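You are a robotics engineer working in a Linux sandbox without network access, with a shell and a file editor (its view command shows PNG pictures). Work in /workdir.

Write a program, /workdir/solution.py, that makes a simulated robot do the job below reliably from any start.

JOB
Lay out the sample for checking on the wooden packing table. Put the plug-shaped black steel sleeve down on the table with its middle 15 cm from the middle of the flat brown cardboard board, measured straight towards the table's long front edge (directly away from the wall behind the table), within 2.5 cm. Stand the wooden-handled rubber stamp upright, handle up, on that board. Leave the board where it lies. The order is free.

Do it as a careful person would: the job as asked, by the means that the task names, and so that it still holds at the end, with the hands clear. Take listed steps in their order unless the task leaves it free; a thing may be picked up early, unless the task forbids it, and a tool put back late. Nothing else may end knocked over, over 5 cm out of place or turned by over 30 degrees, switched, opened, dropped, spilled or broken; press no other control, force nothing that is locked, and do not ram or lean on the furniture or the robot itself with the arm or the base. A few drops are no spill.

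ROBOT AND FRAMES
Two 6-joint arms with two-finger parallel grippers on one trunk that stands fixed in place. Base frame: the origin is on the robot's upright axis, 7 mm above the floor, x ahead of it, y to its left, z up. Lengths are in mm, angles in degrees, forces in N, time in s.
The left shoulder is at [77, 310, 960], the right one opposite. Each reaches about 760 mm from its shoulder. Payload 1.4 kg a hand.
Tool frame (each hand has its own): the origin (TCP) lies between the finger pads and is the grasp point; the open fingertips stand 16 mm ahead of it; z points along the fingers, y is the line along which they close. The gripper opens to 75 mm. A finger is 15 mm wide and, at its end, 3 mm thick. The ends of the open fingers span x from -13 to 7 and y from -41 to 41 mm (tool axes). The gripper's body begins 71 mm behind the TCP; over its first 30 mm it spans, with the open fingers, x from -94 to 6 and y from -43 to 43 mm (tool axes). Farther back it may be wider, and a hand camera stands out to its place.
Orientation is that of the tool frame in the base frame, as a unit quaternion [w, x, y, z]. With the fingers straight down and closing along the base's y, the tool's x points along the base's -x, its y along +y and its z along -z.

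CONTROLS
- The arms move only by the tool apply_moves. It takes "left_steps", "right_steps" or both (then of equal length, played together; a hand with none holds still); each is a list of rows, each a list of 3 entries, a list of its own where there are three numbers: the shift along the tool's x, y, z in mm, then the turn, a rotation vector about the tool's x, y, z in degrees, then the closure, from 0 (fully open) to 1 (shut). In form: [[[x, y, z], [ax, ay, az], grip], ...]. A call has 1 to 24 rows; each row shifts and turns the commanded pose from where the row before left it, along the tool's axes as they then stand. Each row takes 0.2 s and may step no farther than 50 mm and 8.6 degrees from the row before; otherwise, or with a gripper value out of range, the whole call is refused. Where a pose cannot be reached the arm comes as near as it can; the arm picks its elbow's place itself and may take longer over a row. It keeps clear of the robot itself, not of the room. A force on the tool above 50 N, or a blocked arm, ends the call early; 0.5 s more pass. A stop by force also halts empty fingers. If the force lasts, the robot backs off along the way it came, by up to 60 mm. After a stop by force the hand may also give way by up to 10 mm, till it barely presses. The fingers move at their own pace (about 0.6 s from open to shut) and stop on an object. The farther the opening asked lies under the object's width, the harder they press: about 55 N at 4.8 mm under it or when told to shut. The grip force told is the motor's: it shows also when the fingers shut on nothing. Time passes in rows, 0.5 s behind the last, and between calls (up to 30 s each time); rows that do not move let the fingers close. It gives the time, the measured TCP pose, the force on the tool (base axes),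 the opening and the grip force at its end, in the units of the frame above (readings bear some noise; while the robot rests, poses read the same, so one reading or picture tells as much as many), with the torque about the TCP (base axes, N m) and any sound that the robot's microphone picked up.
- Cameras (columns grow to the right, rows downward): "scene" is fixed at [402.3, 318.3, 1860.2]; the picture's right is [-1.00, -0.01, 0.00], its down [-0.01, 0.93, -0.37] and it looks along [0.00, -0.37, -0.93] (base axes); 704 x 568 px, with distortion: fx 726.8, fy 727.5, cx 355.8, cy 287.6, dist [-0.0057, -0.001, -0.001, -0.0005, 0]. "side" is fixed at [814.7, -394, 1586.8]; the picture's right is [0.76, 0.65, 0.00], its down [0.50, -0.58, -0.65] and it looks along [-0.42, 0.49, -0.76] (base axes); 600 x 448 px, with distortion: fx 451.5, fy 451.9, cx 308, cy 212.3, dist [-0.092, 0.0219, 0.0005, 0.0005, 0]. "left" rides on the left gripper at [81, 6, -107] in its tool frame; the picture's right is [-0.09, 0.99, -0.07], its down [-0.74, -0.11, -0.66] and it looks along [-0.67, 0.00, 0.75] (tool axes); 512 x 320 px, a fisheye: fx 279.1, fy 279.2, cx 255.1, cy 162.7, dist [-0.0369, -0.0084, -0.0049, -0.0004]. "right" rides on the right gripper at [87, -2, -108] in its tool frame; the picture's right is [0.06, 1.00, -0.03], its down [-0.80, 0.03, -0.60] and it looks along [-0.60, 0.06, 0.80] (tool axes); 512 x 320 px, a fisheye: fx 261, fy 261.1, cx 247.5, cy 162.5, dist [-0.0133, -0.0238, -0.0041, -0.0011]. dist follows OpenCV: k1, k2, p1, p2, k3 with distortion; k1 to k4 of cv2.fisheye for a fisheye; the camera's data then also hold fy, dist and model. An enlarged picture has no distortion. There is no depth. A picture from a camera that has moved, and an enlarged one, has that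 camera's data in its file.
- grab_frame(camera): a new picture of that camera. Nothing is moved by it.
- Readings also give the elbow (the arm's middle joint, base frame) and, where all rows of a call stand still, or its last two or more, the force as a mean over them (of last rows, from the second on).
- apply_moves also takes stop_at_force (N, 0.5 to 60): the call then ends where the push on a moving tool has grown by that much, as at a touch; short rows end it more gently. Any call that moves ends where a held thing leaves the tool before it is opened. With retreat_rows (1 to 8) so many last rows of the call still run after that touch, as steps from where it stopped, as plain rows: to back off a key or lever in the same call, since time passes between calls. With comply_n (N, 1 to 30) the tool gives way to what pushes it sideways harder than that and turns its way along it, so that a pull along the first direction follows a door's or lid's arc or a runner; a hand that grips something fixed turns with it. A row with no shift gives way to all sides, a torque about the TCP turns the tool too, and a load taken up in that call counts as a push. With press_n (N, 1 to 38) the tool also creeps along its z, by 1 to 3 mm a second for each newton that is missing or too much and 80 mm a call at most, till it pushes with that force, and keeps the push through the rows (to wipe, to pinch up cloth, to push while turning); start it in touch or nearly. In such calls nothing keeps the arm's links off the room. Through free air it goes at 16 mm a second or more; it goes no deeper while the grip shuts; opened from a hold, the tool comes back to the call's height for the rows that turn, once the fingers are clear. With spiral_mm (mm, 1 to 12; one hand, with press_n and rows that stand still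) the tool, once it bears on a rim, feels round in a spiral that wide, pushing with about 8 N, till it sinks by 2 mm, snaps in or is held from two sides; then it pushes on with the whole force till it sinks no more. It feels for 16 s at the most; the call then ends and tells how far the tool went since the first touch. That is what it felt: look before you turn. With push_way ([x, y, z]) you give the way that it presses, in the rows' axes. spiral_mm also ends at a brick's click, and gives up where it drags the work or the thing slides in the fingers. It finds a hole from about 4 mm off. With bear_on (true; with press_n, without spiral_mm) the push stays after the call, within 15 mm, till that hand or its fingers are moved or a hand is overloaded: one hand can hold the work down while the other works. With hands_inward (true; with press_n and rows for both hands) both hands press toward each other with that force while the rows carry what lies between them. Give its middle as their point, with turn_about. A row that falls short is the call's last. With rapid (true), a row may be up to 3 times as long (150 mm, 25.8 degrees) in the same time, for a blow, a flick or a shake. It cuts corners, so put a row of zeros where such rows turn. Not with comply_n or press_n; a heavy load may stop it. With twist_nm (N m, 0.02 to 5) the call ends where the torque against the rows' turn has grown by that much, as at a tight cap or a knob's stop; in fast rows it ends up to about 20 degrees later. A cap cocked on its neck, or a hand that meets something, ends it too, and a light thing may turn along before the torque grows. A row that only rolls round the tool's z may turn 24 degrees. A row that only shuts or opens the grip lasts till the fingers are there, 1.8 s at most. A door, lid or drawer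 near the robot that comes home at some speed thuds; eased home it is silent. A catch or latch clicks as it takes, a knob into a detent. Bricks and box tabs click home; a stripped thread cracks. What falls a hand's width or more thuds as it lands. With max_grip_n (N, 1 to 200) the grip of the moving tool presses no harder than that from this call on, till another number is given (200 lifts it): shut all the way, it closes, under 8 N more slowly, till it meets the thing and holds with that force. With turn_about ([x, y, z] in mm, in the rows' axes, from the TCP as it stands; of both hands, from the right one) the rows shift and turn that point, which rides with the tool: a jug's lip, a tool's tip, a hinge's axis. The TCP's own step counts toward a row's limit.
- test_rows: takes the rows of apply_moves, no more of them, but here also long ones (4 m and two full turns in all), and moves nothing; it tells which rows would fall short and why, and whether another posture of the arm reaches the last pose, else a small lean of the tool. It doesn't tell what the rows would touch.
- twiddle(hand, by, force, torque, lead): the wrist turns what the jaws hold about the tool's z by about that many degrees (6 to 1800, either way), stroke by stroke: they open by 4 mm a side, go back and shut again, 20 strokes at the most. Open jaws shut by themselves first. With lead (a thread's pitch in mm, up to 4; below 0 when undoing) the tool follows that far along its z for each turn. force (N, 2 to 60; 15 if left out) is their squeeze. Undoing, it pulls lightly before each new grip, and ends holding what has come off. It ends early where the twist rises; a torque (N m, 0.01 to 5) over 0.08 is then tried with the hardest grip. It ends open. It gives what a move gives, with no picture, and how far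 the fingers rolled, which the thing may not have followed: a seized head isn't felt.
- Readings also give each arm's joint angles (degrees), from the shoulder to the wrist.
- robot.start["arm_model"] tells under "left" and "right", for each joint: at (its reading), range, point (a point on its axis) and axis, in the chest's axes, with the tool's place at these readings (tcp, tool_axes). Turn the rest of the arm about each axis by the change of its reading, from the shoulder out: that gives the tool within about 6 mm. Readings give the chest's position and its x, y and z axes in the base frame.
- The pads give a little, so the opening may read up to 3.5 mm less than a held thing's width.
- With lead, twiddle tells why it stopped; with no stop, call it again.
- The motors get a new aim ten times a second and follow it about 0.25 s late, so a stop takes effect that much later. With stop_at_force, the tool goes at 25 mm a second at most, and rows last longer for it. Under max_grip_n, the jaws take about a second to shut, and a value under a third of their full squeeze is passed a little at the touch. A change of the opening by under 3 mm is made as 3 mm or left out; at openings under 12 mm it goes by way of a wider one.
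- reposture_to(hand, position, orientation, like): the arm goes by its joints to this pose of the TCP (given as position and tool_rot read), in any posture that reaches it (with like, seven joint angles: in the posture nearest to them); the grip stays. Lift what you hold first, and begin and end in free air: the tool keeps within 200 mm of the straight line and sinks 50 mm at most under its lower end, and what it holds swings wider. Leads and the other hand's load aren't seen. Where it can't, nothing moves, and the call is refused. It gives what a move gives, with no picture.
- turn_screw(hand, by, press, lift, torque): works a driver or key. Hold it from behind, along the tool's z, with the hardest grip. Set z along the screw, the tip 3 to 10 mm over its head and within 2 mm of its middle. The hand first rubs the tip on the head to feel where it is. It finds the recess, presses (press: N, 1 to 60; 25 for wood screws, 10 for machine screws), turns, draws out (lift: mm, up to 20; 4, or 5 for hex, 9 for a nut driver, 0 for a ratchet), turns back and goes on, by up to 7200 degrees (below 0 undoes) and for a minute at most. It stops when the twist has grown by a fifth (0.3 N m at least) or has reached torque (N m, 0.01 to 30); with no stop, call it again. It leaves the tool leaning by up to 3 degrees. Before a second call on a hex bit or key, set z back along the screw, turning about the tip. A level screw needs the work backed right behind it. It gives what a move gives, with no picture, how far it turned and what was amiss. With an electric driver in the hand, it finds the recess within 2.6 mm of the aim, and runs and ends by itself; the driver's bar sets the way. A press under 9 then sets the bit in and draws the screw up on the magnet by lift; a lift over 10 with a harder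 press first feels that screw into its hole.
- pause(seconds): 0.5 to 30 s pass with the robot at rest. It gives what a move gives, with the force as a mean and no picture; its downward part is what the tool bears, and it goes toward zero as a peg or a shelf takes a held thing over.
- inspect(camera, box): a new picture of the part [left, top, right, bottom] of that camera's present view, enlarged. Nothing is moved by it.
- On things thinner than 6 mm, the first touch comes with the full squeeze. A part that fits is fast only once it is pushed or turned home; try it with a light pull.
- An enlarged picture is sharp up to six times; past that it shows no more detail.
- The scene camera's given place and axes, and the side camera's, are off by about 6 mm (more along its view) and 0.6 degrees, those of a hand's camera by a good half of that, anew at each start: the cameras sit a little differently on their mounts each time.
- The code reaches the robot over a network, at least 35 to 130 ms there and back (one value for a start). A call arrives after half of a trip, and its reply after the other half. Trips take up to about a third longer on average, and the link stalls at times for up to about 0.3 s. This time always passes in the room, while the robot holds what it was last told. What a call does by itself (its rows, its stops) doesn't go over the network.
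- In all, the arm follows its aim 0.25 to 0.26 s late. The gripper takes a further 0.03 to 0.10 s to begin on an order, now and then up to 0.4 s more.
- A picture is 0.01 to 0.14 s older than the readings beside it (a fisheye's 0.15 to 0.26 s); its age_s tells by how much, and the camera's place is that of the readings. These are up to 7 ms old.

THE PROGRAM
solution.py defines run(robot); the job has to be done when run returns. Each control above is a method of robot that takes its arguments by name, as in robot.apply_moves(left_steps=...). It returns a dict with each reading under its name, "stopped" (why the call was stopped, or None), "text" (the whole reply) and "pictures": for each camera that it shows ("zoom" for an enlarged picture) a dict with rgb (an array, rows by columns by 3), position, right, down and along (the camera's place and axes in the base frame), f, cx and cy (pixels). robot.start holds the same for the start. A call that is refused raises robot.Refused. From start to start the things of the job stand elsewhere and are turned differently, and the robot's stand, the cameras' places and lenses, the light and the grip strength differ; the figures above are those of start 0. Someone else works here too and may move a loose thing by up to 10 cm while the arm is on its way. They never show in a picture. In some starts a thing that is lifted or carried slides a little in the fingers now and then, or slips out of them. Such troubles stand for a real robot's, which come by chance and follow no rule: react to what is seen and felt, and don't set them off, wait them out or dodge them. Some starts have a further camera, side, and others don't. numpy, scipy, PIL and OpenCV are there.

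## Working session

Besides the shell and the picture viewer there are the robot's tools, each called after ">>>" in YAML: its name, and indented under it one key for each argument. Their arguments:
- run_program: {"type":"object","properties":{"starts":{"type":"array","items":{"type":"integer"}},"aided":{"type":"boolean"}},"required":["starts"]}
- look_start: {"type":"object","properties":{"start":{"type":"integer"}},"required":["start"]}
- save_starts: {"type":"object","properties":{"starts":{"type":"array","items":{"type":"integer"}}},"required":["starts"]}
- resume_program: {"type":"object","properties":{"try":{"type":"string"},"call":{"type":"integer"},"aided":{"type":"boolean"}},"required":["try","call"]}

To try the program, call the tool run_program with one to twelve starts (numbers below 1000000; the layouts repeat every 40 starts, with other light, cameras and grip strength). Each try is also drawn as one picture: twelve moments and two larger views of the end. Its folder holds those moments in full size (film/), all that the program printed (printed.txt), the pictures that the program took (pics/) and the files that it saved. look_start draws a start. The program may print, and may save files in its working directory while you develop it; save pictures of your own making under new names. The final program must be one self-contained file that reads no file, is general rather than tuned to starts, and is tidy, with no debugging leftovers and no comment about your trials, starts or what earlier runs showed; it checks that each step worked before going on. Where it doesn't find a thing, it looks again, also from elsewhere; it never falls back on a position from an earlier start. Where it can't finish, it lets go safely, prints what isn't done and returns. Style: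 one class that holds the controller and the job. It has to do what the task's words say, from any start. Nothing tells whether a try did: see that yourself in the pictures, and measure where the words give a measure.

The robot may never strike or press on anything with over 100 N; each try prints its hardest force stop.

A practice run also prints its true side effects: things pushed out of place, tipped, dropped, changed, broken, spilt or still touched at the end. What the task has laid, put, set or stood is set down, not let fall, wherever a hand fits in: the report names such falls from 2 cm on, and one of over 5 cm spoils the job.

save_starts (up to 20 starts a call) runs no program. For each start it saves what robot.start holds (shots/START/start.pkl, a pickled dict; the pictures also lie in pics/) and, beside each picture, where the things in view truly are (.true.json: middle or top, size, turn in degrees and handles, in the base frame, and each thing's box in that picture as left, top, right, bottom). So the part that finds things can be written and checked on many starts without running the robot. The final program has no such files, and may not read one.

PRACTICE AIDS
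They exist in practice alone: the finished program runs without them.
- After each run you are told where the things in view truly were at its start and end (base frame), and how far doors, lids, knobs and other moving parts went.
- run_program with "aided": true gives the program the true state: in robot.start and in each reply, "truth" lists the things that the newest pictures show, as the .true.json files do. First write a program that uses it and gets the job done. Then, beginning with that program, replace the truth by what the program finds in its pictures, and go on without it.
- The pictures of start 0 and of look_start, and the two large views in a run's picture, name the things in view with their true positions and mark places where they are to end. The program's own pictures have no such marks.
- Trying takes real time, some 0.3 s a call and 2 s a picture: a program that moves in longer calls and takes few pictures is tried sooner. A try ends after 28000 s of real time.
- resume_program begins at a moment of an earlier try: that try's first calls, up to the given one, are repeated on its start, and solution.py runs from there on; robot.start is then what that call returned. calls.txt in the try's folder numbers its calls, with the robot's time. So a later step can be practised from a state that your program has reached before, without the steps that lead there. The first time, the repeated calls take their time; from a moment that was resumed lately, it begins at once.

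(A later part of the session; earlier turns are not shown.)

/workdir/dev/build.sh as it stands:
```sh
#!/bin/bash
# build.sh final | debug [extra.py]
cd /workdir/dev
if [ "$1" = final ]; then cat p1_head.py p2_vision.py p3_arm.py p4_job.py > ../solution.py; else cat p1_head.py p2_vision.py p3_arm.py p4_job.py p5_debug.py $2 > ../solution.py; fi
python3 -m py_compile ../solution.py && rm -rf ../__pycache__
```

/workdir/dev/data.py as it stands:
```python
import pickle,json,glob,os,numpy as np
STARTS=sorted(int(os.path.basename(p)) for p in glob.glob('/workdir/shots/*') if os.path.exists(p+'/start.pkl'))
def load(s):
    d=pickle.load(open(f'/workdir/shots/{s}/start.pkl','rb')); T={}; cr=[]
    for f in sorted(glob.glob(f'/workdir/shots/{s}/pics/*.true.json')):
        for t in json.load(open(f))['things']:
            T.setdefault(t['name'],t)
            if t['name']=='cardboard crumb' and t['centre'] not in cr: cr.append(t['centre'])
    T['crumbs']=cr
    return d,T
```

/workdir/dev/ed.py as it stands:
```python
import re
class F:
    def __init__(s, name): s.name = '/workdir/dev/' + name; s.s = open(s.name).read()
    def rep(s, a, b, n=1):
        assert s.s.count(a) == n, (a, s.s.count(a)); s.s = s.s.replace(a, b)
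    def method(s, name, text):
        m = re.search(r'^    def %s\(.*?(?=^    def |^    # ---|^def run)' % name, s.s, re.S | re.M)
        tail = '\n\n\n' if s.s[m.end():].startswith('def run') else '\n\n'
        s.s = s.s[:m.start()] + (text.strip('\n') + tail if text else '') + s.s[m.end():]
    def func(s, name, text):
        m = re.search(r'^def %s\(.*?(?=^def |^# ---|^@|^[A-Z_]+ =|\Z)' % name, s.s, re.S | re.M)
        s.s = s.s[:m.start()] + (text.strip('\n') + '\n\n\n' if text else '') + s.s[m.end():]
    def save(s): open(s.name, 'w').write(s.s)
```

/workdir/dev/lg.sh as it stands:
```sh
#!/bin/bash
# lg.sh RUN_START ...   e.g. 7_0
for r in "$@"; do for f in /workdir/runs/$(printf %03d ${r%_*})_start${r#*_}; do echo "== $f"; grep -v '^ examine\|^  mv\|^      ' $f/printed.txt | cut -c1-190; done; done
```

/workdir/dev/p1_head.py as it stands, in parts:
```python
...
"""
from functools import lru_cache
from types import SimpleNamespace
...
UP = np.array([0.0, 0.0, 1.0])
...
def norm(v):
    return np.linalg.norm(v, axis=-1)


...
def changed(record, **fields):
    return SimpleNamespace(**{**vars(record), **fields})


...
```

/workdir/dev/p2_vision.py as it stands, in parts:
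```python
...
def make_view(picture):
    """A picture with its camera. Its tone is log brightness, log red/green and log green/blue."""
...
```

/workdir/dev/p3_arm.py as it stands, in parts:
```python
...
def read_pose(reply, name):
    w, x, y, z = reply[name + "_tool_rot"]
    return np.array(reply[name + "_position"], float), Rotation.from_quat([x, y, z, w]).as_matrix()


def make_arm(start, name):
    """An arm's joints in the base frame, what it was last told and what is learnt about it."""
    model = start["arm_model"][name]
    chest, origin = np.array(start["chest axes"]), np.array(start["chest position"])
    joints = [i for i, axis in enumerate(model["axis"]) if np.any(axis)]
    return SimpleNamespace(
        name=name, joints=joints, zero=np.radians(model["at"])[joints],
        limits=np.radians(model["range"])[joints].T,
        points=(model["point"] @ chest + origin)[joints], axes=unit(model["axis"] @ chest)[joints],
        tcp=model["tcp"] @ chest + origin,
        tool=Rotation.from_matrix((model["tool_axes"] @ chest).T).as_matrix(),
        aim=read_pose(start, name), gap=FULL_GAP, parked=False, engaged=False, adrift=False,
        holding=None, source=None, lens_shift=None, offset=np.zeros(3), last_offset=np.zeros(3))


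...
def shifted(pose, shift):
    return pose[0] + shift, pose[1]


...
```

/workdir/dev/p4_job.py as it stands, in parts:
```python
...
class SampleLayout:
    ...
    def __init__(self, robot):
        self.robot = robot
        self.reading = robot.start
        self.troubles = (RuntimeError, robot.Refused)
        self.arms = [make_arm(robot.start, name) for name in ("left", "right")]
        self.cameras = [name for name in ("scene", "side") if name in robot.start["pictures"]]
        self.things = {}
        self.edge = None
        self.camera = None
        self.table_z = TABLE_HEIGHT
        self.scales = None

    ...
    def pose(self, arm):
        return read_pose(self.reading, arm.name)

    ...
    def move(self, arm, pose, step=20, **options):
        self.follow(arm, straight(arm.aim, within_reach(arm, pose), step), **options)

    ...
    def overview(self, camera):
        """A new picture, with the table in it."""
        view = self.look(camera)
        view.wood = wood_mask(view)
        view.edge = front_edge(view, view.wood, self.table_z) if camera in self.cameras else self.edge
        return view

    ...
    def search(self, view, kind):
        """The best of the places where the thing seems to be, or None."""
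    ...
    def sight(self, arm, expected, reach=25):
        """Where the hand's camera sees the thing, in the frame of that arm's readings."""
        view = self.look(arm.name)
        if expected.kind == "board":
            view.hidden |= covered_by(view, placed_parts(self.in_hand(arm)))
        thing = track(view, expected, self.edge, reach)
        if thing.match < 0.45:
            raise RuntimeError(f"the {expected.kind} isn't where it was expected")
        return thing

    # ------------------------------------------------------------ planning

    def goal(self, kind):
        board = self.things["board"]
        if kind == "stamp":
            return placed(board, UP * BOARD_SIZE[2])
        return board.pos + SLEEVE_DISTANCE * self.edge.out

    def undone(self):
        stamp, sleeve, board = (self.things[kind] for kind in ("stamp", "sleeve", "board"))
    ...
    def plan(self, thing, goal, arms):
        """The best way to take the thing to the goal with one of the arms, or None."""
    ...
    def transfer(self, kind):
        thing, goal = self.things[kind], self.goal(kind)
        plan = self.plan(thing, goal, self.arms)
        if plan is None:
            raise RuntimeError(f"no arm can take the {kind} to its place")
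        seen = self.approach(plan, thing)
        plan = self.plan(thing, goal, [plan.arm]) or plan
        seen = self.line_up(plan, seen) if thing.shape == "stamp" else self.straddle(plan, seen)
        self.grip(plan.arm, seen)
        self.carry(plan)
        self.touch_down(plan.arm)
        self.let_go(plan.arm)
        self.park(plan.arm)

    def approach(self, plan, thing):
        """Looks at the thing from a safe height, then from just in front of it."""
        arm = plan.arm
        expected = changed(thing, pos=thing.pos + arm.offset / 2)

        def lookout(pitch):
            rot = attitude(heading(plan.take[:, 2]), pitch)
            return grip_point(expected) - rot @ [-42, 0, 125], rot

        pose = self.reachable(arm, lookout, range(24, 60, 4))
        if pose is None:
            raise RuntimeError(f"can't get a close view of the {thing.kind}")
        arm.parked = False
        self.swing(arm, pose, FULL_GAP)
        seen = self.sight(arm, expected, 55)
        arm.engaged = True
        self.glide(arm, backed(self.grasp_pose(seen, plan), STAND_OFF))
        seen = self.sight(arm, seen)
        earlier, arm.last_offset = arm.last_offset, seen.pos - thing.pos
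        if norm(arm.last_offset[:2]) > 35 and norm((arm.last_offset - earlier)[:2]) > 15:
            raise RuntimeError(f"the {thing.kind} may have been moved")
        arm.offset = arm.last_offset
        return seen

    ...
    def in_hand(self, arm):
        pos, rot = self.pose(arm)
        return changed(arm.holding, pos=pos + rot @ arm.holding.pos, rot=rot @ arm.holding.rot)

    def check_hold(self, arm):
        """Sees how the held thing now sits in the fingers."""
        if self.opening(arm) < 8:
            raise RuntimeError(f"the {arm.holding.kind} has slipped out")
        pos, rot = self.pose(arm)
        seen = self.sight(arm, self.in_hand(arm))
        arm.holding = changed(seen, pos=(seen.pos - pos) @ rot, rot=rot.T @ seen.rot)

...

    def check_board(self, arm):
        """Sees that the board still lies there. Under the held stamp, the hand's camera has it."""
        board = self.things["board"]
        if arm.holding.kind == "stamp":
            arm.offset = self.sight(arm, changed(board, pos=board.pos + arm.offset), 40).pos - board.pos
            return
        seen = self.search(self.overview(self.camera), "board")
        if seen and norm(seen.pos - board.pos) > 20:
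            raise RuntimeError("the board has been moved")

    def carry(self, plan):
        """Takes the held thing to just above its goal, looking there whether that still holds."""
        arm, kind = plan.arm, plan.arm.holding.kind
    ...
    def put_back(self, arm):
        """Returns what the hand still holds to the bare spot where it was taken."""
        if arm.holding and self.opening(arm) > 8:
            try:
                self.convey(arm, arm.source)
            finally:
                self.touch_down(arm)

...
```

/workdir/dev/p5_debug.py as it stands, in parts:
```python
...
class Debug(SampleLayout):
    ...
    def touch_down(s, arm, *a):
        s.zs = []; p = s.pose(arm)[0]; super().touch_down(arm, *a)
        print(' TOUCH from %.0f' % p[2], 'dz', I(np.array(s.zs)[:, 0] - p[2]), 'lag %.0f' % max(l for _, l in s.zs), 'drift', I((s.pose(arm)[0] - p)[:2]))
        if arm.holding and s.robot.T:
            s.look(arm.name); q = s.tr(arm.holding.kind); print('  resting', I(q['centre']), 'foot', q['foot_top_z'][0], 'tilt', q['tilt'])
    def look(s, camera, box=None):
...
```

```bash
cd /workdir/dev && ./lg.sh 10_1 10_4 10_9
```

```text
== /workdir/runs/010_start1
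SURVEY c8 scene dz -2 dout 0.4 | board (1 8) m0.65 | stamp (-1 7) m0.72 | sleeve (1 10) m0.91 sl.err (176 237) st.err (-99 196)
PLAN c8 stamp right pitch 54 az 27 turn -1 short 0 nudge 0 cost 66 lens None 1.5s
 sight #4 stamp jump (13 -5 8) m0.87 up (-2 -1) tool (-57 -10 120) err (12 2 7) foot 0 tilt 0
 sight #5 stamp jump (-10 1 4) m0.78 up (-2 -2) tool (2 2 43) err (2 2 11) foot 0 tilt 0
PLAN c12 stamp right pitch 56 az 27 turn -1 short 0 nudge 0 cost 69 lens None 0.8s
 sight #6 stamp jump (-1 1 0) m0.79 up (-3 -3) tool (2 2 32) err (1 3 11) foot 0 tilt 0
 sight #7 stamp jump (-1 1 -1) m0.80 up (-3 -3) tool (2 2 16) err (0 4 10) foot 0 tilt 0
 sight #8 stamp jump (-0 1 -1) m0.76 up (-3 -3) tool (-2 0 1) err (-0 5 9) foot 0 tilt 0
 held #9 stamp jump (1 -1 1) m0.75 up (-2 -3) tool (-3 -2 -0) err (0 5 10) foot 26 tilt 1
 held #10 stamp jump (0 0 -0) m0.79 up (-3 -3) tool (-3 -2 0) err (-0 8 12) foot 30 tilt 1
 held #11 board jump (4 8 1) m0.81 up (-2 -3) tool (66 5 60) err (7 14 10) foot 0 tilt 0
 held #12 stamp jump (0 -0 1) m0.79 up (-3 -4) tool (-3 -3 -0) err (-1 8 12) foot 30 tilt 1
 held #13 board jump (-1 -1 -0) m0.79 up (-2 -3) tool (70 -1 53) err (6 14 10) foot 0 tilt 0
 TOUCH from 1014 dz (1 -5 -11 -14 -18 -24 -25 -25 -24 -24) lag 13 drift (4 2)
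  resting (625 -20 956) foot 916.0 tilt 0
SURVEY c51 scene dz -2 dout 0.4 | board (1 10) m0.56 | stamp (1 9) m0.65 | sleeve (-1 10) m0.90 sl.err (175 236) st.err (9 -13)
PLAN c51 sleeve left pitch 36 az -1 turn -37 short 0 nudge 0 cost 45 lens None 0.2s
 sight #19 sleeve jump (-3 -20 -13) m0.83 up (3 -0) tool (-36 -20 140) err (-3 -10 -14) foot 0 tilt 0
 sight #20 sleeve jump (6 11 3) m0.77 up (4 -0) tool (-8 10 60) err (3 1 -12) foot 0 tilt 0
PLAN c56 sleeve left pitch 36 az -1 turn -37 short 0 nudge 0 cost 45 lens [-1.9 -3.9  1. ] 0.1s
 sight #21 sleeve jump (-4 -1 7) m0.77 up (4 -0) tool (18 5 25) err (-1 -0 -5) foot 0 tilt 0
 TOUCH from 934 dz (-3 -6 -12 -14 -14 -14 -15 -15 -15 -15 -15) lag 15 drift (0 1)
 sight #22 sleeve jump (-6 3 0) m0.71 up (5 -0) tool (-5 -0 9) err (3 2 -8) foot 0 tilt 0
 held #23 sleeve jump (-5 -2 -5) m0.72 up (15 -2) tool (2 -2 11) err (-7 -3 -8) foot 21 tilt 2
 held #24 sleeve jump (3 -1 5) m0.72 up (6 -6) tool (-1 -0 7) err (-0 9 -1) foot 25 tilt 6
 check #26 scene board (617 -17 909) 0.70 -> board (613 -19 909) m0.56 s1.012
 TOUCH from 952 dz (-0 -1 -5 -10 -15 -18 -22 -23 -27 -29 -30 -31 -31 -31 -31 -31 -30) lag 17 drift (9 -7)
  resting (476 -39 924) foot 910.0 tilt 4
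SURVEY c112 scene dz -2 dout 0.4 | board (1 10) m0.55 | stamp (1 9) m0.65 | sleeve (-1 8) m0.93 sl.err (10 -14) st.err (9 -13)
PLAN c112 sleeve left pitch 30 az -37 turn -1 short 0 nudge 0 cost 30 lens [-1.9 -3.9  1. ] 0.1s
 sight #32 sleeve jump (2 -2 -13) m0.80 up (2 -2) tool (-46 1 140) err (3 3 -15) foot -3 tilt 13
 sight #33 sleeve jump (3 4 8) m0.82 up (3 -2) tool (0 7 57) err (6 7 -7) foot -3 tilt 13
PLAN c116 sleeve left pitch 27 az -37 turn -1 short 0 nudge 0 cost 29 lens [-1.9 -3.9  1. ] 0.0s
 sight #34 sleeve jump (-1 1 4) m0.83 up (3 -3) tool (12 -0 25) err (5 8 -3) foot -3 tilt 13
 TOUCH from 942 dz (-2 -7 -12 -17 -19 -19 -19 -19 -19) lag 13 drift (-1 0)
 sight #35 sleeve jump (3 -3 -1) m0.84 up (3 -2) tool (-2 -0 8) err (6 7 -3) foot -3 tilt 13
 held #36 sleeve jump (-3 2 2) m0.96 up (5 -4) tool (1 -0 4) err (3 9 1) foot 20 tilt 17
 held #37 sleeve jump (1 -0 -1) m0.92 up (6 -5) tool (1 0 6) err (4 10 2) foot 7 tilt 17
 check #39 scene board (621 -18 909) 0.66 -> None
 check #40 scene board (443 645 909) 0.26 -> None
 TOUCH from 937 dz (-0 -5 -10 -11 -12 -13 -13 -14 -14 -14 -14 -14 -14) lag 15 drift (5 -5)
  resting (472 -30 923) foot 908.0 tilt 16
SURVEY c163 scene dz -2 dout 0.4 | board (1 9) m0.56 | stamp (1 9) m0.65 | sleeve (-1 8) m0.93 sl.err (6 -9) st.err (9 -13)
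Done.
RESULT t 178 sleeve err 11 stamp (9 -13) relyaw 71.0 tilt 0
.                                                                                                                                                                                             
== /workdir/runs/010_start4
SURVEY c8 scene dz -6 dout 0.1 | board (-5 -1) m0.70 | stamp (-6 1) m0.78 | sleeve (-4 1) m0.91 sl.err (-74 -36) st.err (-294 218)
PLAN c8 stamp right pitch 60 az 2 turn 24 short 0 nudge 0 cost 107 lens None 1.4s
 sight #4 stamp jump (6 3 10) m0.87 up (-0 -2) tool (-58 4 118) err (1 4 4) foot 0 tilt 0
 sight #5 stamp jump (-3 -0 1) m0.80 up (-2 -2) tool (7 -2 47) err (-3 4 5) foot 0 tilt 0
PLAN c12 stamp right pitch 60 az 2 turn 24 short 0 nudge 22 cost 117 lens [-0.   1.7 -1. ] 1.2s
 sight #6 stamp jump (0 -2 -1) m0.82 up (-2 -2) tool (-2 -3 32) err (-3 2 4) foot 0 tilt 0
 sight #7 stamp jump (2 -1 -1) m0.84 up (-3 -2) tool (-10 -3 17) err (-1 1 3) foot 0 tilt 0
 sight #8 stamp jump (2 0 1) m0.84 up (1 -2) tool (-5 1 6) err (1 1 4) foot 0 tilt 0
 sight #9 stamp jump (0 -0 0) m0.85 up (1 -2) tool (-3 1 1) err (1 1 4) foot 0 tilt 0
 held #10 stamp jump (-1 -0 -1) m0.80 up (-3 -2) tool (1 -1 -3) err (0 3 3) foot 27 tilt 1
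 held #11 stamp jump (-0 0 -0) m0.73 up (-3 -4) tool (2 -1 -3) err (-2 3 6) foot 29 tilt 0
 held #12 board jump (1 19 1) m0.84 up (-0 -1) tool (64 37 59) err (4 18 5) foot 0 tilt 0
 held #13 stamp jump (1 1 0) m0.79 up (-6 -6) tool (3 -1 -4) err (-1 5 5) foot 30 tilt 1
 held #14 board jump (2 -1 -1) m0.90 up (-0 -1) tool (68 18 54) err (6 16 3) foot 0 tilt 0
  ** moved cardboard offcut (698 13 854) (692 10 854) yaw 90.0 90.0 tilt 0
 TOUCH from 946 dz (-0 -17 -18 -23 -23 -23 -24 -23 -23 -24) lag 14 drift (3 2)
  resting (694 1 895) foot 857.0 tilt 1
SURVEY c57 scene dz -6 dout 0.0 | board (-5 -1) m0.68 | stamp (-4 -3) m0.82 | sleeve (-4 1) m0.90 sl.err (-80 -39) st.err (-10 -3)
PLAN c57 sleeve left pitch 30 az -0 turn -31 short 0 nudge 0 cost 30 lens None 0.1s
 sight #20 sleeve jump (11 -25 20) m0.80 up (-5 -1) tool (-61 -26 113) err (7 -24 14) foot 0 tilt 0
 sight #21 sleeve jump (-3 7 -0) m0.86 up (-4 -1) tool (1 9 62) err (5 -17 14) foot 0 tilt 0
PLAN c61 sleeve left pitch 36 az -0 turn -31 short 0 nudge 0 cost 36 lens [-4.2 -2.   5.3] 0.1s
 sight #22 sleeve jump (-4 2 2) m0.85 up (-4 -0) tool (10 3 17) err (1 -15 16) foot 0 tilt 0
 TOUCH from 900 dz (-1 -5 -8 -12 -14 -14 -16 -16 -17 -17 -16) lag 16 drift (1 -1)
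 sight #23 sleeve jump (-3 -1 0) m0.84 up (-4 0) tool (1 0 5) err (-1 -16 16) foot 0 tilt 0
 held #24 sleeve jump (-2 0 0) m0.89 up (-2 -2) tool (2 -0 5) err (-3 -14 18) foot 25 tilt 2
 held #25 sleeve jump (0 -0 0) m0.86 up (-3 0) tool (2 -0 5) err (2 -11 18) foot 26 tilt 4
 check #27 scene board (688 8 846) 0.82 -> board (687 9 846) m0.69 s0.951
 TOUCH from 912 dz (0 -6 -10 -15 -20 -23 -23 -27 -27 -28 -28 -28 -28) lag 15 drift (5 -3)
  resting (547 0 864) foot 851.0 tilt 3
SURVEY c109 scene dz -6 dout 0.1 | board (-5 -1) m0.68 | stamp (-4 -3) m0.83 | sleeve (-5 -0) m0.92 sl.err (3 -12) st.err (-10 -3)
Done.
RESULT t 124 sleeve err 13 stamp (-9 -2) relyaw 61.0 tilt 0
.                                                                                                                                                                                             
== /workdir/runs/010_start9
SURVEY c10 scene dz -1 dout 0.1 | board (16 -0) m0.56 | stamp (13 -1) m0.91 | sleeve (13 -1) m0.88 sl.err (197 261) st.err (75 253)
PLAN c10 stamp right pitch 56 az -33 turn 7 short 0 nudge 0 cost 65 lens None 0.9s
 sight #6 stamp jump (-14 -3 -0) m0.90 up (1 2) tool (-37 -3 121) err (-1 -4 -2) foot 0 tilt 0
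 sight #7 stamp jump (-2 -2 2) m0.76 up (3 3) tool (-1 -6 50) err (-3 -6 -0) foot 0 tilt 0
PLAN c14 stamp right pitch 54 az -33 turn 7 short 0 nudge 0 cost 61 lens [ 3.4  3.8 -0.7] 0.7s
 sight #8 stamp jump (0 -1 -0) m0.77 up (4 2) tool (-8 2 36) err (-3 -7 -1) foot 0 tilt 0
 sight #9 stamp jump (-0 1 -0) m0.79 up (4 2) tool (-2 -0 14) err (-3 -6 -1) foot 0 tilt 0
 sight #10 stamp jump (0 0 -0) m0.79 up (3 3) tool (0 1 0) err (-3 -6 -1) foot 0 tilt 0
 held #11 stamp jump (-1 0 -1) m0.82 up (1 6) tool (7 0 -5) err (-4 -4 0) foot 25 tilt 1
 held #12 stamp jump (0 -0 -0) m0.87 up (-1 5) tool (7 0 -5) err (-3 -4 0) foot 34 tilt 0
 held #13 board FAIL
Trouble: the board isn't where it was expected
 TOUCH from 1000 dz (-2 -6 -7 -11 -14 -19 -23 -26 -26 -26 -27 -26 -26) lag 16 drift (6 -2)
  resting (466 -358 950) foot 910.0 tilt 1
SURVEY c62 scene dz -1 dout 0.1 | board (18 1) m0.57 | stamp (13 -1) m0.91 | sleeve (14 -1) m0.86 sl.err (196 260) st.err (74 249)
PLAN c62 stamp right pitch 54 az -33 turn 7 short 0 nudge 0 cost 61 lens [ 3.4  3.8 -0.7] 0.9s
 sight #21 stamp jump (-6 -0 -1) m0.90 up (1 2) tool (-41 0 122) err (-1 -4 -2) foot 0 tilt 0
 sight #22 stamp jump (-3 -1 2) m0.76 up (3 3) tool (-2 -2 52) err (-3 -4 -0) foot 0 tilt 0
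PLAN c66 stamp right pitch 54 az -33 turn 7 short 0 nudge 0 cost 61 lens [ 3.4  3.8 -0.7] 0.7s
 sight #23 stamp jump (-1 -2 -0) m0.79 up (3 3) tool (2 -4 36) err (-4 -6 -0) foot 0 tilt 0
 sight #24 stamp jump (2 0 -1) m0.80 up (3 2) tool (-2 2 16) err (-2 -6 -1) foot 0 tilt 0
 sight #25 stamp jump (-0 1 0) m0.82 up (3 3) tool (-7 2 1) err (-2 -5 -1) foot 0 tilt 0
 sight #26 stamp jump (-0 -1 0) m0.79 up (3 3) tool (-2 -0 -1) err (-2 -6 -1) foot 0 tilt 0
 held #27 stamp jump (0 -1 -1) m0.81 up (1 6) tool (2 0 -5) err (-3 -6 1) foot 25 tilt 2
 held #28 stamp jump (-0 1 0) m0.83 up (-2 6) tool (3 1 -6) err (-2 -5 0) foot 33 tilt 0
 held #29 board FAIL
Trouble: the board isn't where it was expected
 TOUCH from 999 dz (-5 -7 -9 -13 -16 -21 -25 -29 -29 -29 -29 -29 -29) lag 15 drift (5 -1)
  resting (472 -362 950) foot 910.0 tilt 1
SURVEY c116 scene dz -1 dout 0.1 | board (16 -0) m0.57 | stamp (13 -0) m0.92 | sleeve (13 -1) m0.87 sl.err (197 261) st.err (77 240)
PLAN c116 stamp right pitch 54 az -34 turn 7 short 0 nudge 0 cost 61 lens [ 3.4  3.8 -0.7] 0.8s
 sight #37 stamp jump (-6 -2 -1) m0.89 up (1 2) tool (-40 -4 124) err (-1 -5 -2) foot 0 tilt 0
 sight #38 stamp jump (-2 0 1) m0.76 up (3 2) tool (-3 -0 51) err (-3 -4 -0) foot 0 tilt 0
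PLAN c120 stamp right pitch 54 az -34 turn 7 short 0 nudge 0 cost 61 lens [ 3.4  3.8 -0.7] 0.7s
 sight #39 stamp jump (-1 -2 -1) m0.78 up (3 3) tool (2 -2 36) err (-4 -6 -1) foot 0 tilt 0
 sight #40 stamp jump (1 0 -0) m0.79 up (2 3) tool (-2 1 14) err (-3 -6 -1) foot 0 tilt 0
 sight #41 stamp jump (0 1 0) m0.79 up (4 2) tool (-8 1 1) err (-2 -4 -1) foot 0 tilt 0
 sight #42 stamp jump (-0 -0 0) m0.82 up (3 3) tool (-1 -0 -1) err (-2 -5 -1) foot 0 tilt 0
 held #43 stamp jump (-0 0 -1) m0.81 up (1 6) tool (3 0 -5) err (-4 -6 -1) foot 26 tilt 2
 held #44 stamp jump (0 -0 0) m0.85 up (-2 5) tool (3 1 -5) err (-2 -5 -0) foot 32 tilt 0
 held #45 board FAIL
Trouble: the board isn't where it was expected
 TOUCH from 998 dz (-4 -6 -8 -11 -15 -20 -23 -27 -28 -27 -28 -28 -28) lag 15 drift (5 -1)
  resting (477 -366 950) foot 910.0 tilt 0
SURVEY c170 scene dz -1 dout 0.1 | board (18 1) m0.56 | stamp (13 -1) m0.92 | sleeve (13 -1) m0.86 sl.err (196 260) st.err (75 235)
PLAN c170 stamp right pitch 54 az -34 turn 8 short 0 nudge 0 cost 61 lens [ 3.4  3.8 -0.7] 0.7s
 sight #53 stamp jump (-6 -1 -2) m0.90 up (1 2) tool (-41 -1 125) err (-1 -5 -3) foot 0 tilt 0
 sight #54 stamp jump (-4 1 3) m0.76 up (3 3) tool (-2 -2 48) err (-4 -3 -0) foot 0 tilt 0
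PLAN c174 stamp right pitch 54 az -34 turn 8 short 0 nudge 0 cost 61 lens [ 3.4  3.8 -0.7] 0.6s
 sight #55 stamp jump (1 -3 -1) m0.78 up (3 3) tool (1 -4 38) err (-3 -7 -1) foot 0 tilt 0
 sight #56 stamp jump (-0 1 -0) m0.77 up (2 3) tool (0 1 14) err (-3 -6 -1) foot 0 tilt 0
 sight #57 stamp jump (0 0 0) m0.80 up (3 3) tool (-3 1 2) err (-3 -5 -1) foot 0 tilt 0
 held #58 stamp jump (-0 1 -1) m0.80 up (2 5) tool (-1 1 -3) err (-4 -5 1) foot 24 tilt 2
 held #59 stamp jump (0 -0 -0) m0.86 up (-0 5) tool (-1 1 -3) err (-3 -4 1) foot 32 tilt 1
 held #60 board FAIL
Trouble: the board isn't where it was expected
 TOUCH from 998 dz (-3 -7 -8 -12 -15 -19 -23 -27 -28 -29 -29 -30 -29) lag 13 drift (7 -0)
  resting (483 -370 951) foot 909.0 tilt 3
SURVEY c222 scene dz -1 dout 0.1 | board (17 1) m0.56 | stamp (13 -1) m0.92 | sleeve (13 -1) m0.87 sl.err (196 260) st.err (74 227)
PLAN c222 stamp right pitch 54 az -34 turn 9 short 0 nudge 0 cost 61 lens [ 3.4  3.8 -0.7] 0.7s
 sight #68 stamp jump (-6 -3 -1) m0.89 up (1 2) tool (-42 -4 124) err (-1 -6 -2) foot 0 tilt 0
 sight #69 stamp jump (-2 2 2) m0.77 up (3 3) tool (-2 2 48) err (-3 -4 -0) foot 0 tilt 0
PLAN c226 stamp right pitch 54 az -34 turn 9 short 0 nudge 0 cost 61 lens [ 3.4  3.8 -0.7] 0.7s
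 sight #70 stamp jump (-0 -2 -1) m0.77 up (4 3) tool (1 -3 38) err (-4 -6 -1) foot 0 tilt 0
 sight #71 stamp jump (1 1 -0) m0.81 up (3 3) tool (-1 1 14) err (-3 -6 -1) foot 0 tilt 0
 sight #72 stamp jump (1 0 0) m0.81 up (3 3) tool (-5 1 0) err (-3 -5 -1) foot 0 tilt 0
 sight #73 stamp jump (0 0 0) m0.81 up (3 3) tool (-2 0 -1) err (-3 -5 -0) foot 0 tilt 0
 held #74 stamp jump (0 -0 -2) m0.82 up (1 6) tool (2 0 -4) err (-4 -6 1) foot 25 tilt 2
   !! stopped in row 6 (right hand): the held thing left the tool; the commanded pose is now the measured one
Trouble: stopped in row 6 (right hand): the held thing left the tool; the commanded pose is now the measured one
SURVEY c250 scene dz -1 dout 0.1 | board (18 0) m0.57 | stamp (13 -1) m0.89 | sleeve (13 -1) m0.87 sl.err (195 261) st.err (39 184)
PLAN c250 stamp right pitch 54 az -16 turn -10 short 0 nudge 0 cost 57 lens [ 3.4  3.8 -0.7] 0.6s
 sight #81 stamp jump (-9 -0 -1) m0.88 up (1 2) tool (-40 -1 123) err (-3 -3 -2) foot 0 tilt 0
 sight #82 stamp jump (-0 -2 -0) m0.84 up (-1 4) tool (1 1 49) err (-4 -5 -2) foot 0 tilt 0
PLAN c254 stamp right pitch 54 az -16 turn -10 short 0 nudge 0 cost 57 lens [ 3.4  3.8 -0.7] 0.6s
 sight #83 stamp jump (-0 0 -1) m0.81 up (-1 4) tool (3 1 37) err (-4 -5 -2) foot 0 tilt 0
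 sight #84 stamp jump (3 1 -1) m0.88 up (-2 5) tool (-4 2 15) err (-1 -4 -3) foot 0 tilt 0
 sight #85 stamp jump (1 2 0) m0.90 up (-2 5) tool (-10 3 1) err (-0 -2 -3) foot 0 tilt 0
 sight #86 stamp jump (0 -1 0) m0.90 up (-3 5) tool (1 -1 -1) err (-0 -3 -2) foot 0 tilt 0
 held #87 stamp jump (1 0 -0) m0.84 up (-1 5) tool (2 1 -0) err (-1 -4 -1) foot 26 tilt 2
 held #88 stamp jump (-0 -1 0) m0.86 up (-2 6) tool (2 1 -0) err (-3 -5 -0) foot 31 tilt 1
 held #89 board FAIL
Trouble: the board isn't where it was expected
 TOUCH from 999 dz (-3 -5 -8 -10 -13 -15 -19 -24 -27 -27 -28 -27 -27 -27) lag 16 drift (7 -2)
  resting (498 -429 950) foot 909.0 tilt 2
SURVEY c303 scene dz -1 dout 0.1 | board (16 -0) m0.57 | stamp (13 -1) m0.89 | sleeve (13 -1) m0.88 sl.err (197 261) st.err (42 178)
PLAN c303 stamp right pitch 54 az -16 turn -10 short 0 nudge 0 cost 57 lens [ 3.4  3.8 -0.7] 0.6s
 sight #97 stamp jump (-9 -2 -0) m0.88 up (1 2) tool (-39 -3 122) err (-3 -4 -2) foot 0 tilt 0
 sight #98 stamp jump (-2 -2 1) m0.80 up (-0 4) tool (0 0 49) err (-4 -5 -1) foot 0 tilt 0
PLAN c307 stamp right pitch 54 az -16 turn -10 short 0 nudge 0 cost 57 lens [ 3.4  3.8 -0.7] 0.6s
 sight #99 stamp jump (0 1 -1) m0.82 up (-0 4) tool (1 1 36) err (-4 -5 -2) foot 0 tilt 0
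 sight #100 stamp jump (2 2 -1) m0.87 up (-2 5) tool (-8 3 13) err (-2 -3 -3) foot 0 tilt 0
 sight #101 stamp jump (0 -0 0) m0.87 up (-2 5) tool (-2 1 1) err (-1 -3 -2) foot 0 tilt 0
 held #102 stamp jump (2 0 -12) m0.78 up (-2 4) tool (9 0 8) err (-2 -3 -1) foot 15 tilt 0
 held #103 stamp jump (0 -0 -0) m0.84 up (-2 5) tool (9 0 7) err (-3 -5 1) foot 30 tilt 1
 held #104 board FAIL
Trouble: the board isn't where it was expected
 TOUCH from 999 dz (-3 -6 -9 -13 -16 -16 -17 -17 -17 -18 -17) lag 14 drift (6 -1)
  resting (506 -432 950) foot 910.0 tilt 1
SURVEY c350 scene dz -1 dout 0.1 | board (16 -0) m0.57 | stamp (13 -2) m0.89 | sleeve (13 -1) m0.87 sl.err (197 261) st.err (45 171)
PLAN c350 stamp right pitch 54 az -16 turn -10 short 0 nudge 0 cost 57 lens [ 3.4  3.8 -0.7] 0.6s
 sight #112 stamp jump (-8 -2 -0) m0.88 up (1 2) tool (-39 -3 123) err (-3 -4 -2) foot 0 tilt 0
 sight #113 stamp jump (-3 -1 1) m0.83 up (0 4) tool (-1 1 47) err (-5 -5 -2) foot 0 tilt 0
PLAN c354 stamp right pitch 52 az -16 turn -10 short 0 nudge 0 cost 57 lens [ 3.4  3.8 -0.7] 0.6s
 sight #114 stamp jump (2 2 -1) m0.81 up (-0 4) tool (-4 2 36) err (-3 -4 -2) foot 0 tilt 0
 sight #115 stamp jump (0 1 -0) m0.82 up (-1 4) tool (-4 3 15) err (-3 -3 -2) foot 0 tilt 0
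 sight #116 stamp jump (1 -0 -0) m0.86 up (-2 5) tool (-1 -1 0) err (-1 -3 -2) foot 0 tilt 0
 held #117 stamp jump (1 -0 -0) m0.82 up (-1 5) tool (2 1 -1) err (-1 -3 -1) foot 26 tilt 2
 held #118 stamp jump (-0 0 -0) m0.84 up (-1 5) tool (2 0 -1) err (-3 -4 -0) foot 30 tilt 1
 held #119 board FAIL
Trouble: the board isn't where it was expected
 TOUCH from 1000 dz (0 -4 -6 -9 -14 -14 -13 -13 -13 -13) lag 13 drift (7 -3)
  resting (511 -431 950) foot 910.0 tilt 0
SURVEY c396 scene dz -1 dout 0.1 | board (18 0) m0.57 | stamp (13 -1) m0.91 | sleeve (13 -1) m0.86 sl.err (196 260) st.err (50 167)
Not in place: stamp, sleeve
RESULT t 449 sleeve err 329 stamp (53 165) relyaw -7.0 tilt 0
.                                                                                                                                                                                             
```

```bash
cd /workdir/dev && grep -n 'moved' ../runs/010_start4/printed.txt; cat vl.py; python3 - <<'EOF'
import pickle
L = pickle.load(open('/workdir/runs/010_start4/log.pkl','rb')) if __import__('os').path.exists('/workdir/runs/010_start4/log.pkl') else None
if L:
    for i,e in enumerate(L[:18]): print(i, e['camera'], e['truth'].get('cardboard offcut',{}).get('centre'), e['truth'].get('rubber stamp',{}).get('centre'))
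EOF
python3 vl.py 10_9 13 3
```

```text
49:  ** moved cardboard offcut (698 13 854) (692 10 854) yaw 90.0 90.0 tilt 0
# vl.py RUN idx... : draw logged fits
exec(open('/workdir/dev/p1_head.py').read()+open('/workdir/dev/p2_vision.py').read()+open('/workdir/dev/p3_arm.py').read())
import sys,glob,pickle; from mont import mont
np.set_printoptions(precision=2,suppress=True,linewidth=200)
def loadlog(r): return pickle.load(open(glob.glob('/workdir/runs/%03d_start%s/log.pkl'%(int(str(r).split('_')[0]),(str(r)+'_*').split('_')[1]))[0],'rb'))
def viewof(e):
    v=make_view(e['pic']); v.pos=e['pos'].copy(); v.hidden=np.unpackbits(e['hidden'])[:v.hidden.size].reshape(v.hidden.shape).astype(bool); v.camera=e['camera']; return v
def draw(im,v,t,col,k):
    pts=outline(v,t)[0]
    for p in project(v,placed(t,pts)): cv2.circle(im,tuple(np.round((p+.5)*k-.5).astype(int).tolist()),1,col,-1)
def pic(e,i=''):
    v=viewof(e); k=2 if v.size[0]<600 and v.fisheye else 1
    im=cv2.resize(np.ascontiguousarray(np.asarray(e['pic']['rgb'])[...,::-1]),None,fx=k,fy=k,interpolation=cv2.INTER_CUBIC)
    cs=cv2.findContours(cv2.resize(v.hidden.astype(np.uint8),None,fx=k,fy=k),cv2.RETR_LIST,cv2.CHAIN_APPROX_NONE)[0]; cv2.drawContours(im,cs,-1,(255,128,0),1)
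    if e.get('guess') is not None: draw(im,v,e['guess'],(0,0,255),k)
    if e.get('res') is not None: draw(im,v,e['res'],(0,255,0),k)
    cv2.putText(im,'#%s %s'%(i,e['camera']),(5,25),0,0.8,(0,255,255),2); return im
if __name__=='__main__':
    L=loadlog(sys.argv[1]); idx=[int(a) for a in sys.argv[2:]]
    ims=[pic(L[i],i) for i in idx]; fish=all(L[i]['camera'] in('left','right') for i in idx)
    mont(ims,'/tmp/o.png',*((2,896,560) if fish else (3,600,520)))
def crop(e,i=''):
    im=pic(e,i); v=viewof(e); t=e.get('res') or e['guess']; k=2 if v.fisheye else 1
    P=project(v,placed(t,np.vstack(SHAPES[t.shape].parts)))*k; c=((P.min(0)+P.max(0))/2).astype(int); h=int(np.ptp(P,axis=0).max()*.6+40); c=np.clip(c,0,v.size*k)
    im=cv2.resize(np.pad(im,((h,h),(h,h),(0,0)))[c[1]:c[1]+2*h,c[0]:c[0]+2*h],(400,400)); cv2.putText(im,'%s m%.2f'%(i,t.match),(5,20),0,0.6,(0,255,255),2); return im
0 scene [686.0, 7.0, 854.0] [468.0, -289.0, 890.0]
1 scene [686.0, 7.0, 854.0] [468.0, -289.0, 890.0]
2 scene [686.0, 7.0, 854.0] [468.0, -289.0, 890.0]
3 scene [686.0, 7.0, 854.0] [468.0, -289.0, 890.0]
4 right [686.0, 7.0, 854.0] [468.0, -289.0, 890.0]
5 right [686.0, 7.0, 854.0] [468.0, -289.0, 890.0]
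6 right [686.0, 7.0, 854.0] [468.0, -289.0, 890.0]
7 right [686.0, 7.0, 854.0] [468.0, -289.0, 890.0]
8 right [686.0, 7.0, 854.0] [468.0, -289.0, 890.0]
9 right [686.0, 7.0, 854.0] [468.0, -289.0, 890.0]
10 right [686.0, 7.0, 854.0] [468.0, -291.0, 917.0]
11 right [686.0, 7.0, 854.0] [691.0, -19.0, 919.0]
12 right [686.0, 7.0, 854.0] [691.0, -19.0, 919.0]
13 right [686.0, 7.0, 854.0] [691.0, -1.0, 920.0]
14 right [686.0, 7.0, 854.0] [691.0, -1.0, 920.0]
15 right [692.0, 10.0, 854.0] [694.0, 1.0, 895.0]
16 scene [692.0, 10.0, 854.0] [694.0, 1.0, 894.0]
17 scene [692.0, 10.0, 854.0] [694.0, 1.0, 894.0]
```

View /tmp/o.png

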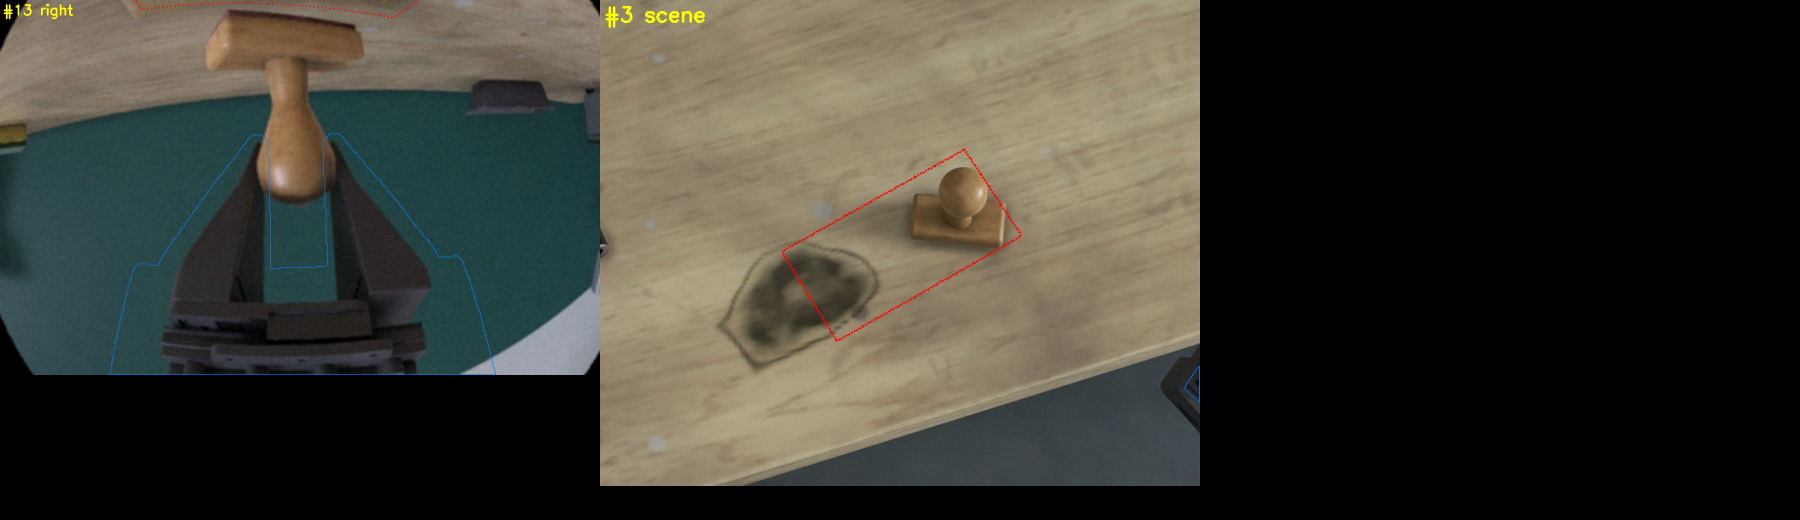

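```bash
cd /workdir/dev && sed -n 33,56p ../runs/010_start4/printed.txt | cut -c1-120; grep -A22 'check #26' ../runs/010_start1/printed.txt | cut -c1-110; python3 - <<'EOF'
exec(open('p1_head.py').read()+open('p2_vision.py').read()+open('p3_arm.py').read())
from data import *
R=[]
for s in STARTS:
    d,T=load(s)
    for c in('left','right'):
        v=make_view(d['pictures'][c]); pos,rot=read_pose(d,c); a=v.axes[:,2]@rot
        R.append([np.degrees(np.arctan2(-a[0],a[2])), np.degrees(v.centre[1]/v.focal[1]), *((v.pos-pos)@rot)])
print(np.percentile(R,[0,10,50,90,100],axis=0).round(1))
EOF
```

```text
  mv c31 42 r convey/glide 6 (680 -25 945) lag (-1 -3 2) F (-9 -4 -1) g 29.4
  mv c32 44 r convey/glide 3 (689 -15 944) lag (-0 -3 1) F (-8 -4 -2) g 29.4
 held #11 stamp jump (-0 0 -0) m0.73 up (-3 -4) tool (2 -1 -3) err (-2 3 6) foot 29 tilt 0
 held #12 board jump (1 19 1) m0.84 up (-0 -1) tool (64 37 59) err (4 18 5) foot 0 tilt 0
  mv c35 45 r _run_code/carry 3 (689 3 944) lag (-1 -2 1) F (-14 -7 -2) g 29.4
 held #13 stamp jump (1 1 0) m0.79 up (-6 -6) tool (3 -1 -4) err (-1 5 5) foot 30 tilt 1
 held #14 board jump (2 -1 -1) m0.90 up (-0 -1) tool (68 18 54) err (6 16 3) foot 0 tilt 0
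  mv c38 46 r touch_down/touch_down 1 (689 3 940) lag (-1 -2 5) F (2 0 2) g 29.4
  mv c39 47 r touch_down/touch_down 1 (689 3 936) lag (-3 -3 -8) F (-0 -1 1) g 29.4
  mv c40 48 r touch_down/touch_down 1 (690 3 932) lag (-3 -3 -5) F (5 2 2) g 29.4
  mv c41 49 r touch_down/touch_down 1 (690 3 928) lag (-2 -2 -6) F (15 7 1) g 29.4
  mv c42 50 r touch_down/touch_down 1 (690 3 924) lag (0 -1 -2) F (15 7 2) g 29.4
  mv c43 51 r touch_down/touch_down 1 (690 3 920) lag (2 -0 2) F (16 7 1) g 29.4
  mv c44 52 r touch_down/touch_down 1 (690 3 916) lag (4 0 6) F (10 4 3) g 29.4
  mv c45 52 r touch_down/touch_down 1 (690 3 912) lag (4 1 10) F (11 5 3) g 29.4
  mv c46 53 r touch_down/touch_down 1 (690 3 908) lag (6 2 14) F (12 6 2) g 29.4
  ** moved cardboard offcut (698 13 854) (692 10 854) yaw 90.0 90.0 tilt 0
  mv c47 54 r touch_down/touch_down 2 (690 3 920) lag (1 -1 2) F (-8 -5 -3) g 29.4
 TOUCH from 946 dz (-0 -17 -18 -23 -23 -23 -24 -23 -23 -24) lag 14 drift (3 2)
  resting (694 1 895) foot 857.0 tilt 1
  mv c49 57 r _run_code/let_go 4 (690 3 920) lag (1 -1 0) F (5 2 1) g 37.8
  mv c50 58 r _run_code/let_go 3 (690 3 920) lag (0 -2 -2) F (2 0 0) g 57.9
  mv c51 60 r _run_code/let_go 6 (647 -18 962) lag (-1 -1 -10) F (12 5 0) g 57.9
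  mv c51 60 r _run_code/park 0 (647 -18 962) lag (-1 -1 -10) F (12 5 0) g 57.9
 check #26 scene board (617 -17 909) 0.70 -> board (613 -19 909) m0.56 s1.012
  mv c86 99 l touch_down/touch_down 1 (471 -27 965) lag (-5 6 -13) F (-2 2 -2) g 24.0
  mv c87 100 l touch_down/touch_down 1 (471 -27 961) lag (-5 6 -10) F (3 -2 0) g 24.0
  mv c88 100 l touch_down/touch_down 1 (471 -27 957) lag (-5 6 -10) F (2 -2 0) g 24.0
  mv c89 101 l touch_down/touch_down 1 (471 -26 953) lag (-6 6 -11) F (3 -3 -0) g 24.0
  mv c90 102 l touch_down/touch_down 1 (471 -26 949) lag (-6 6 -12) F (3 -3 -0) g 24.0
  mv c91 103 l touch_down/touch_down 1 (471 -26 945) lag (-6 5 -10) F (2 -2 -0) g 24.0
  mv c92 104 l touch_down/touch_down 1 (471 -26 941) lag (-6 5 -10) F (4 -2 0) g 24.0
  mv c93 104 l touch_down/touch_down 1 (472 -26 937) lag (-6 5 -7) F (3 -2 0) g 24.0
  mv c94 105 l touch_down/touch_down 1 (472 -26 933) lag (-6 5 -8) F (5 -4 1) g 24.0
  mv c95 106 l touch_down/touch_down 1 (471 -25 929) lag (-3 2 -6) F (4 -2 1) g 24.0
  mv c96 107 l touch_down/touch_down 1 (470 -24 925) lag (1 -1 -3) F (2 -2 1) g 24.0
  mv c97 108 l touch_down/touch_down 1 (470 -24 921) lag (2 -2 1) F (4 -3 2) g 24.0
  mv c98 108 l touch_down/touch_down 1 (470 -24 917) lag (3 -2 5) F (5 -3 2) g 24.0
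  mv c99 109 l touch_down/touch_down 1 (470 -24 913) lag (4 -4 8) F (5 -3 4) g 24.0
  mv c100 110 l touch_down/touch_down 1 (470 -24 909) lag (6 -5 13) F (5 -4 5) g 24.0
  mv c101 111 l touch_down/touch_down 1 (470 -24 905) lag (7 -6 17) F (3 -3 5) g 24.0
  mv c102 112 l touch_down/touch_down 2 (470 -24 919) lag (4 -4 3) F (-1 1 -1) g 24.0
 TOUCH from 952 dz (-0 -1 -5 -10 -15 -18 -22 -23 -27 -29 -30 -31 -31 -31 -31 -31 -30) lag 17 drift (9 -7)
  resting (476 -39 924) foot 910.0 tilt 4
  mv c104 114 l _run_code/let_go 4 (470 -24 919) lag (1 -1 2) F (-0 0 0) g 32.0
  mv c105 115 l _run_code/let_go 3 (470 -24 919) lag (2 2 1) F (2 -0 1) g 58.0
  mv c106 117 l _run_code/let_go 6 (445 -3 978) lag (-1 3 -8) F (1 1 -3) g 58.0
[[  32.3   30.7   76.3  -13.  -111.1]
 [  33.9   32.6   79.2  -10.7 -110.5]
 [  38.6   34.2   83.9    0.4 -108.3]
 [  41.7   35.8   87.    11.4 -105.8]
 [  42.5   37.8   90.3   13.4 -104.6]]
```

```bash
cd /workdir/dev && python3 - <<'EOF'
from ed import F
f = F('p4_job.py')
f.method('touch_down', '''
    def touch_down(self, arm, drop=np.inf):
        """Lowers the tool until it stops following, then takes the load off what it rests on.

        The joints also stick in free air, so short of the expected drop the tool has to lag well.
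        """
        start = self.pose(arm)[0]
        heights, back = [start[2]], np.zeros(2)
        while len(heights) < 36:
            self.move(arm, shifted(arm.aim, np.r_[back, -4]))
            pos = self.pose(arm)[0]
            heights.append(pos[2])
            back = np.clip((start - pos)[:2] / 2, -2, 2)
            sunk, lag = start[2] - pos[2], pos[2] - arm.aim[0][2]
            stalled = len(heights) > 3 and heights[-4] - pos[2] < 3
            if stalled and (sunk > max(drop - 8, 9) or lag > (13 if sunk > 9 else 22)):
                self.move(arm, shifted(arm.aim, UP * max(lag - 3, 6)), 8)
                return
        raise RuntimeError("the hand doesn't meet the table")
''')
f.method('check_board', '''
    def check_board(self, arm):
        """Sees that the board still lies there; under the held stamp, by the hand's camera if it can."""
        board = self.things["board"]
        if arm.holding.kind == "stamp":
            with suppress(RuntimeError):
                arm.offset = self.sight(arm, changed(board, pos=board.pos + arm.offset), 40).pos - board.pos
                return
        seen = self.search(self.overview(self.camera), "board")
        if seen and norm(seen.pos - board.pos) < 130:
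            self.check_unmoved("board", seen.pos - board.pos, 20)
''')
f.rep('''        earlier, arm.last_offset = arm.last_offset, seen.pos - thing.pos
        if norm(arm.last_offset[:2]) > 35 and norm((arm.last_offset - earlier)[:2]) > 15:
            raise RuntimeError(f"the {thing.kind} may have been moved")
        arm.offset = arm.last_offset
''', '''        self.check_unmoved(thing.kind, seen.pos - thing.pos, 35)
        arm.offset = seen.pos - thing.pos
''')
f.rep('''    # ------------------------------------------------------------ planning
''', '''    def check_unmoved(self, kind, shift, limit):
        """Asks for a new survey if a thing is seen far off. The same shift again is the camera's error."""
        earlier, self.shifts[kind] = self.shifts.get(kind, np.zeros(3)), shift
        if norm(shift[:2]) > limit and norm((shift - earlier)[:2]) > 15:
            raise RuntimeError(f"the {kind} seems to have been moved")

    # ------------------------------------------------------------ planning
''')
f.rep("        self.things = {}\n", "        self.things = {}\n        self.shifts = {}\n")
f.rep("        self.touch_down(plan.arm)\n        self.let_go", "        self.touch_down(plan.arm, self.clearance(plan.arm, goal[2]))\n        self.let_go")
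f.rep('''            finally:
                self.touch_down(arm)''', '''            finally:
                self.touch_down(arm, self.clearance(arm, self.table_z))''')
f.rep('''    def check_hold(self, arm):''', '''    def clearance(self, arm, level):
        return self.in_hand(arm).pos[2] - arm.offset[2] - level

    def check_hold(self, arm):''')
f.save()
f = F('p3_arm.py'); f.rep(", last_offset=np.zeros(3)", ""); f.save()
f = F('p1_head.py'); f.rep("from functools", "from contextlib import suppress\nfrom functools"); f.save()
EOF
cat > sm.py <<'EOF'
# sm.py RUN : short summary of each start of the run
import sys,glob,re
for r in sys.argv[1:]:
  for d in sorted(glob.glob('/workdir/runs/%03d_start%s'%(int(r.split('_')[0]),(r+'_*').split('_')[1]))):
    print('==',d.split('/')[-1]); cur=[]; first=True
    def flush():
        global cur
        if cur: print('  ',' '.join(cur)); cur=[]
    L=open(d+'/printed.txt').read().split('\n')
    for i,l in enumerate(L):
        if l.startswith('SURVEY'):
            flush(); print(l if first else 'S '+' '.join(re.findall(r'm0\.\d+|on its \w+',l))+' '+l[l.index('sl.err'):]); first=False; plans=0
        elif l.startswith('PLAN'):
            plans+=1
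            if plans>1 or 'None' in l.split('lens')[0]: cur.insert(0,re.sub(r' lens.*| short 0| nudge 0','',l[5:])+' |')
        elif l.startswith((' sight',' held')):
            m=re.search(r'#(\d+) (\w+).* m0?(\.\d+|1.00).*tool (\(.*?\))(?:.*foot (\S+))?',l)
            if not m: cur.append(l.strip()); continue
            nxt=next((x for x in L[i+1:] if x.startswith((' sight',' held'))),'')
            if m[2]=='board': cur.append('B'+m[3]+re.search(r'jump (\(.*?\))',l)[1])
            elif l.startswith(' held'): cur.append('H'+m[3]+m[4]+('f'+m[5] if m[5] else ''))
            else: cur.append(m[3]+(m[4] if nxt.startswith(' held') else ''))
        elif l.startswith(' TOUCH'): cur.append('T'+re.search(r'(-?\d+)\) lag',l)[1]+l[l.index('drift')+6:])
        elif l.startswith('  resting'): cur.append(l[l.index('foot'):])
        elif l.strip(' .') and not l.startswith(('  mv',' examine',' check')): flush(); print(l[:160])
    flush()
EOF
sed -i "s/'foot', q\['foot_top_z'\]\[0\], 'tilt'/'foot %.0f' % (q['foot_top_z'][0] - s.robot.T['packing table top']['top'][2]), 'tilt'/" p5_debug.py; ./build.sh debug
```

```text
(no output)
```

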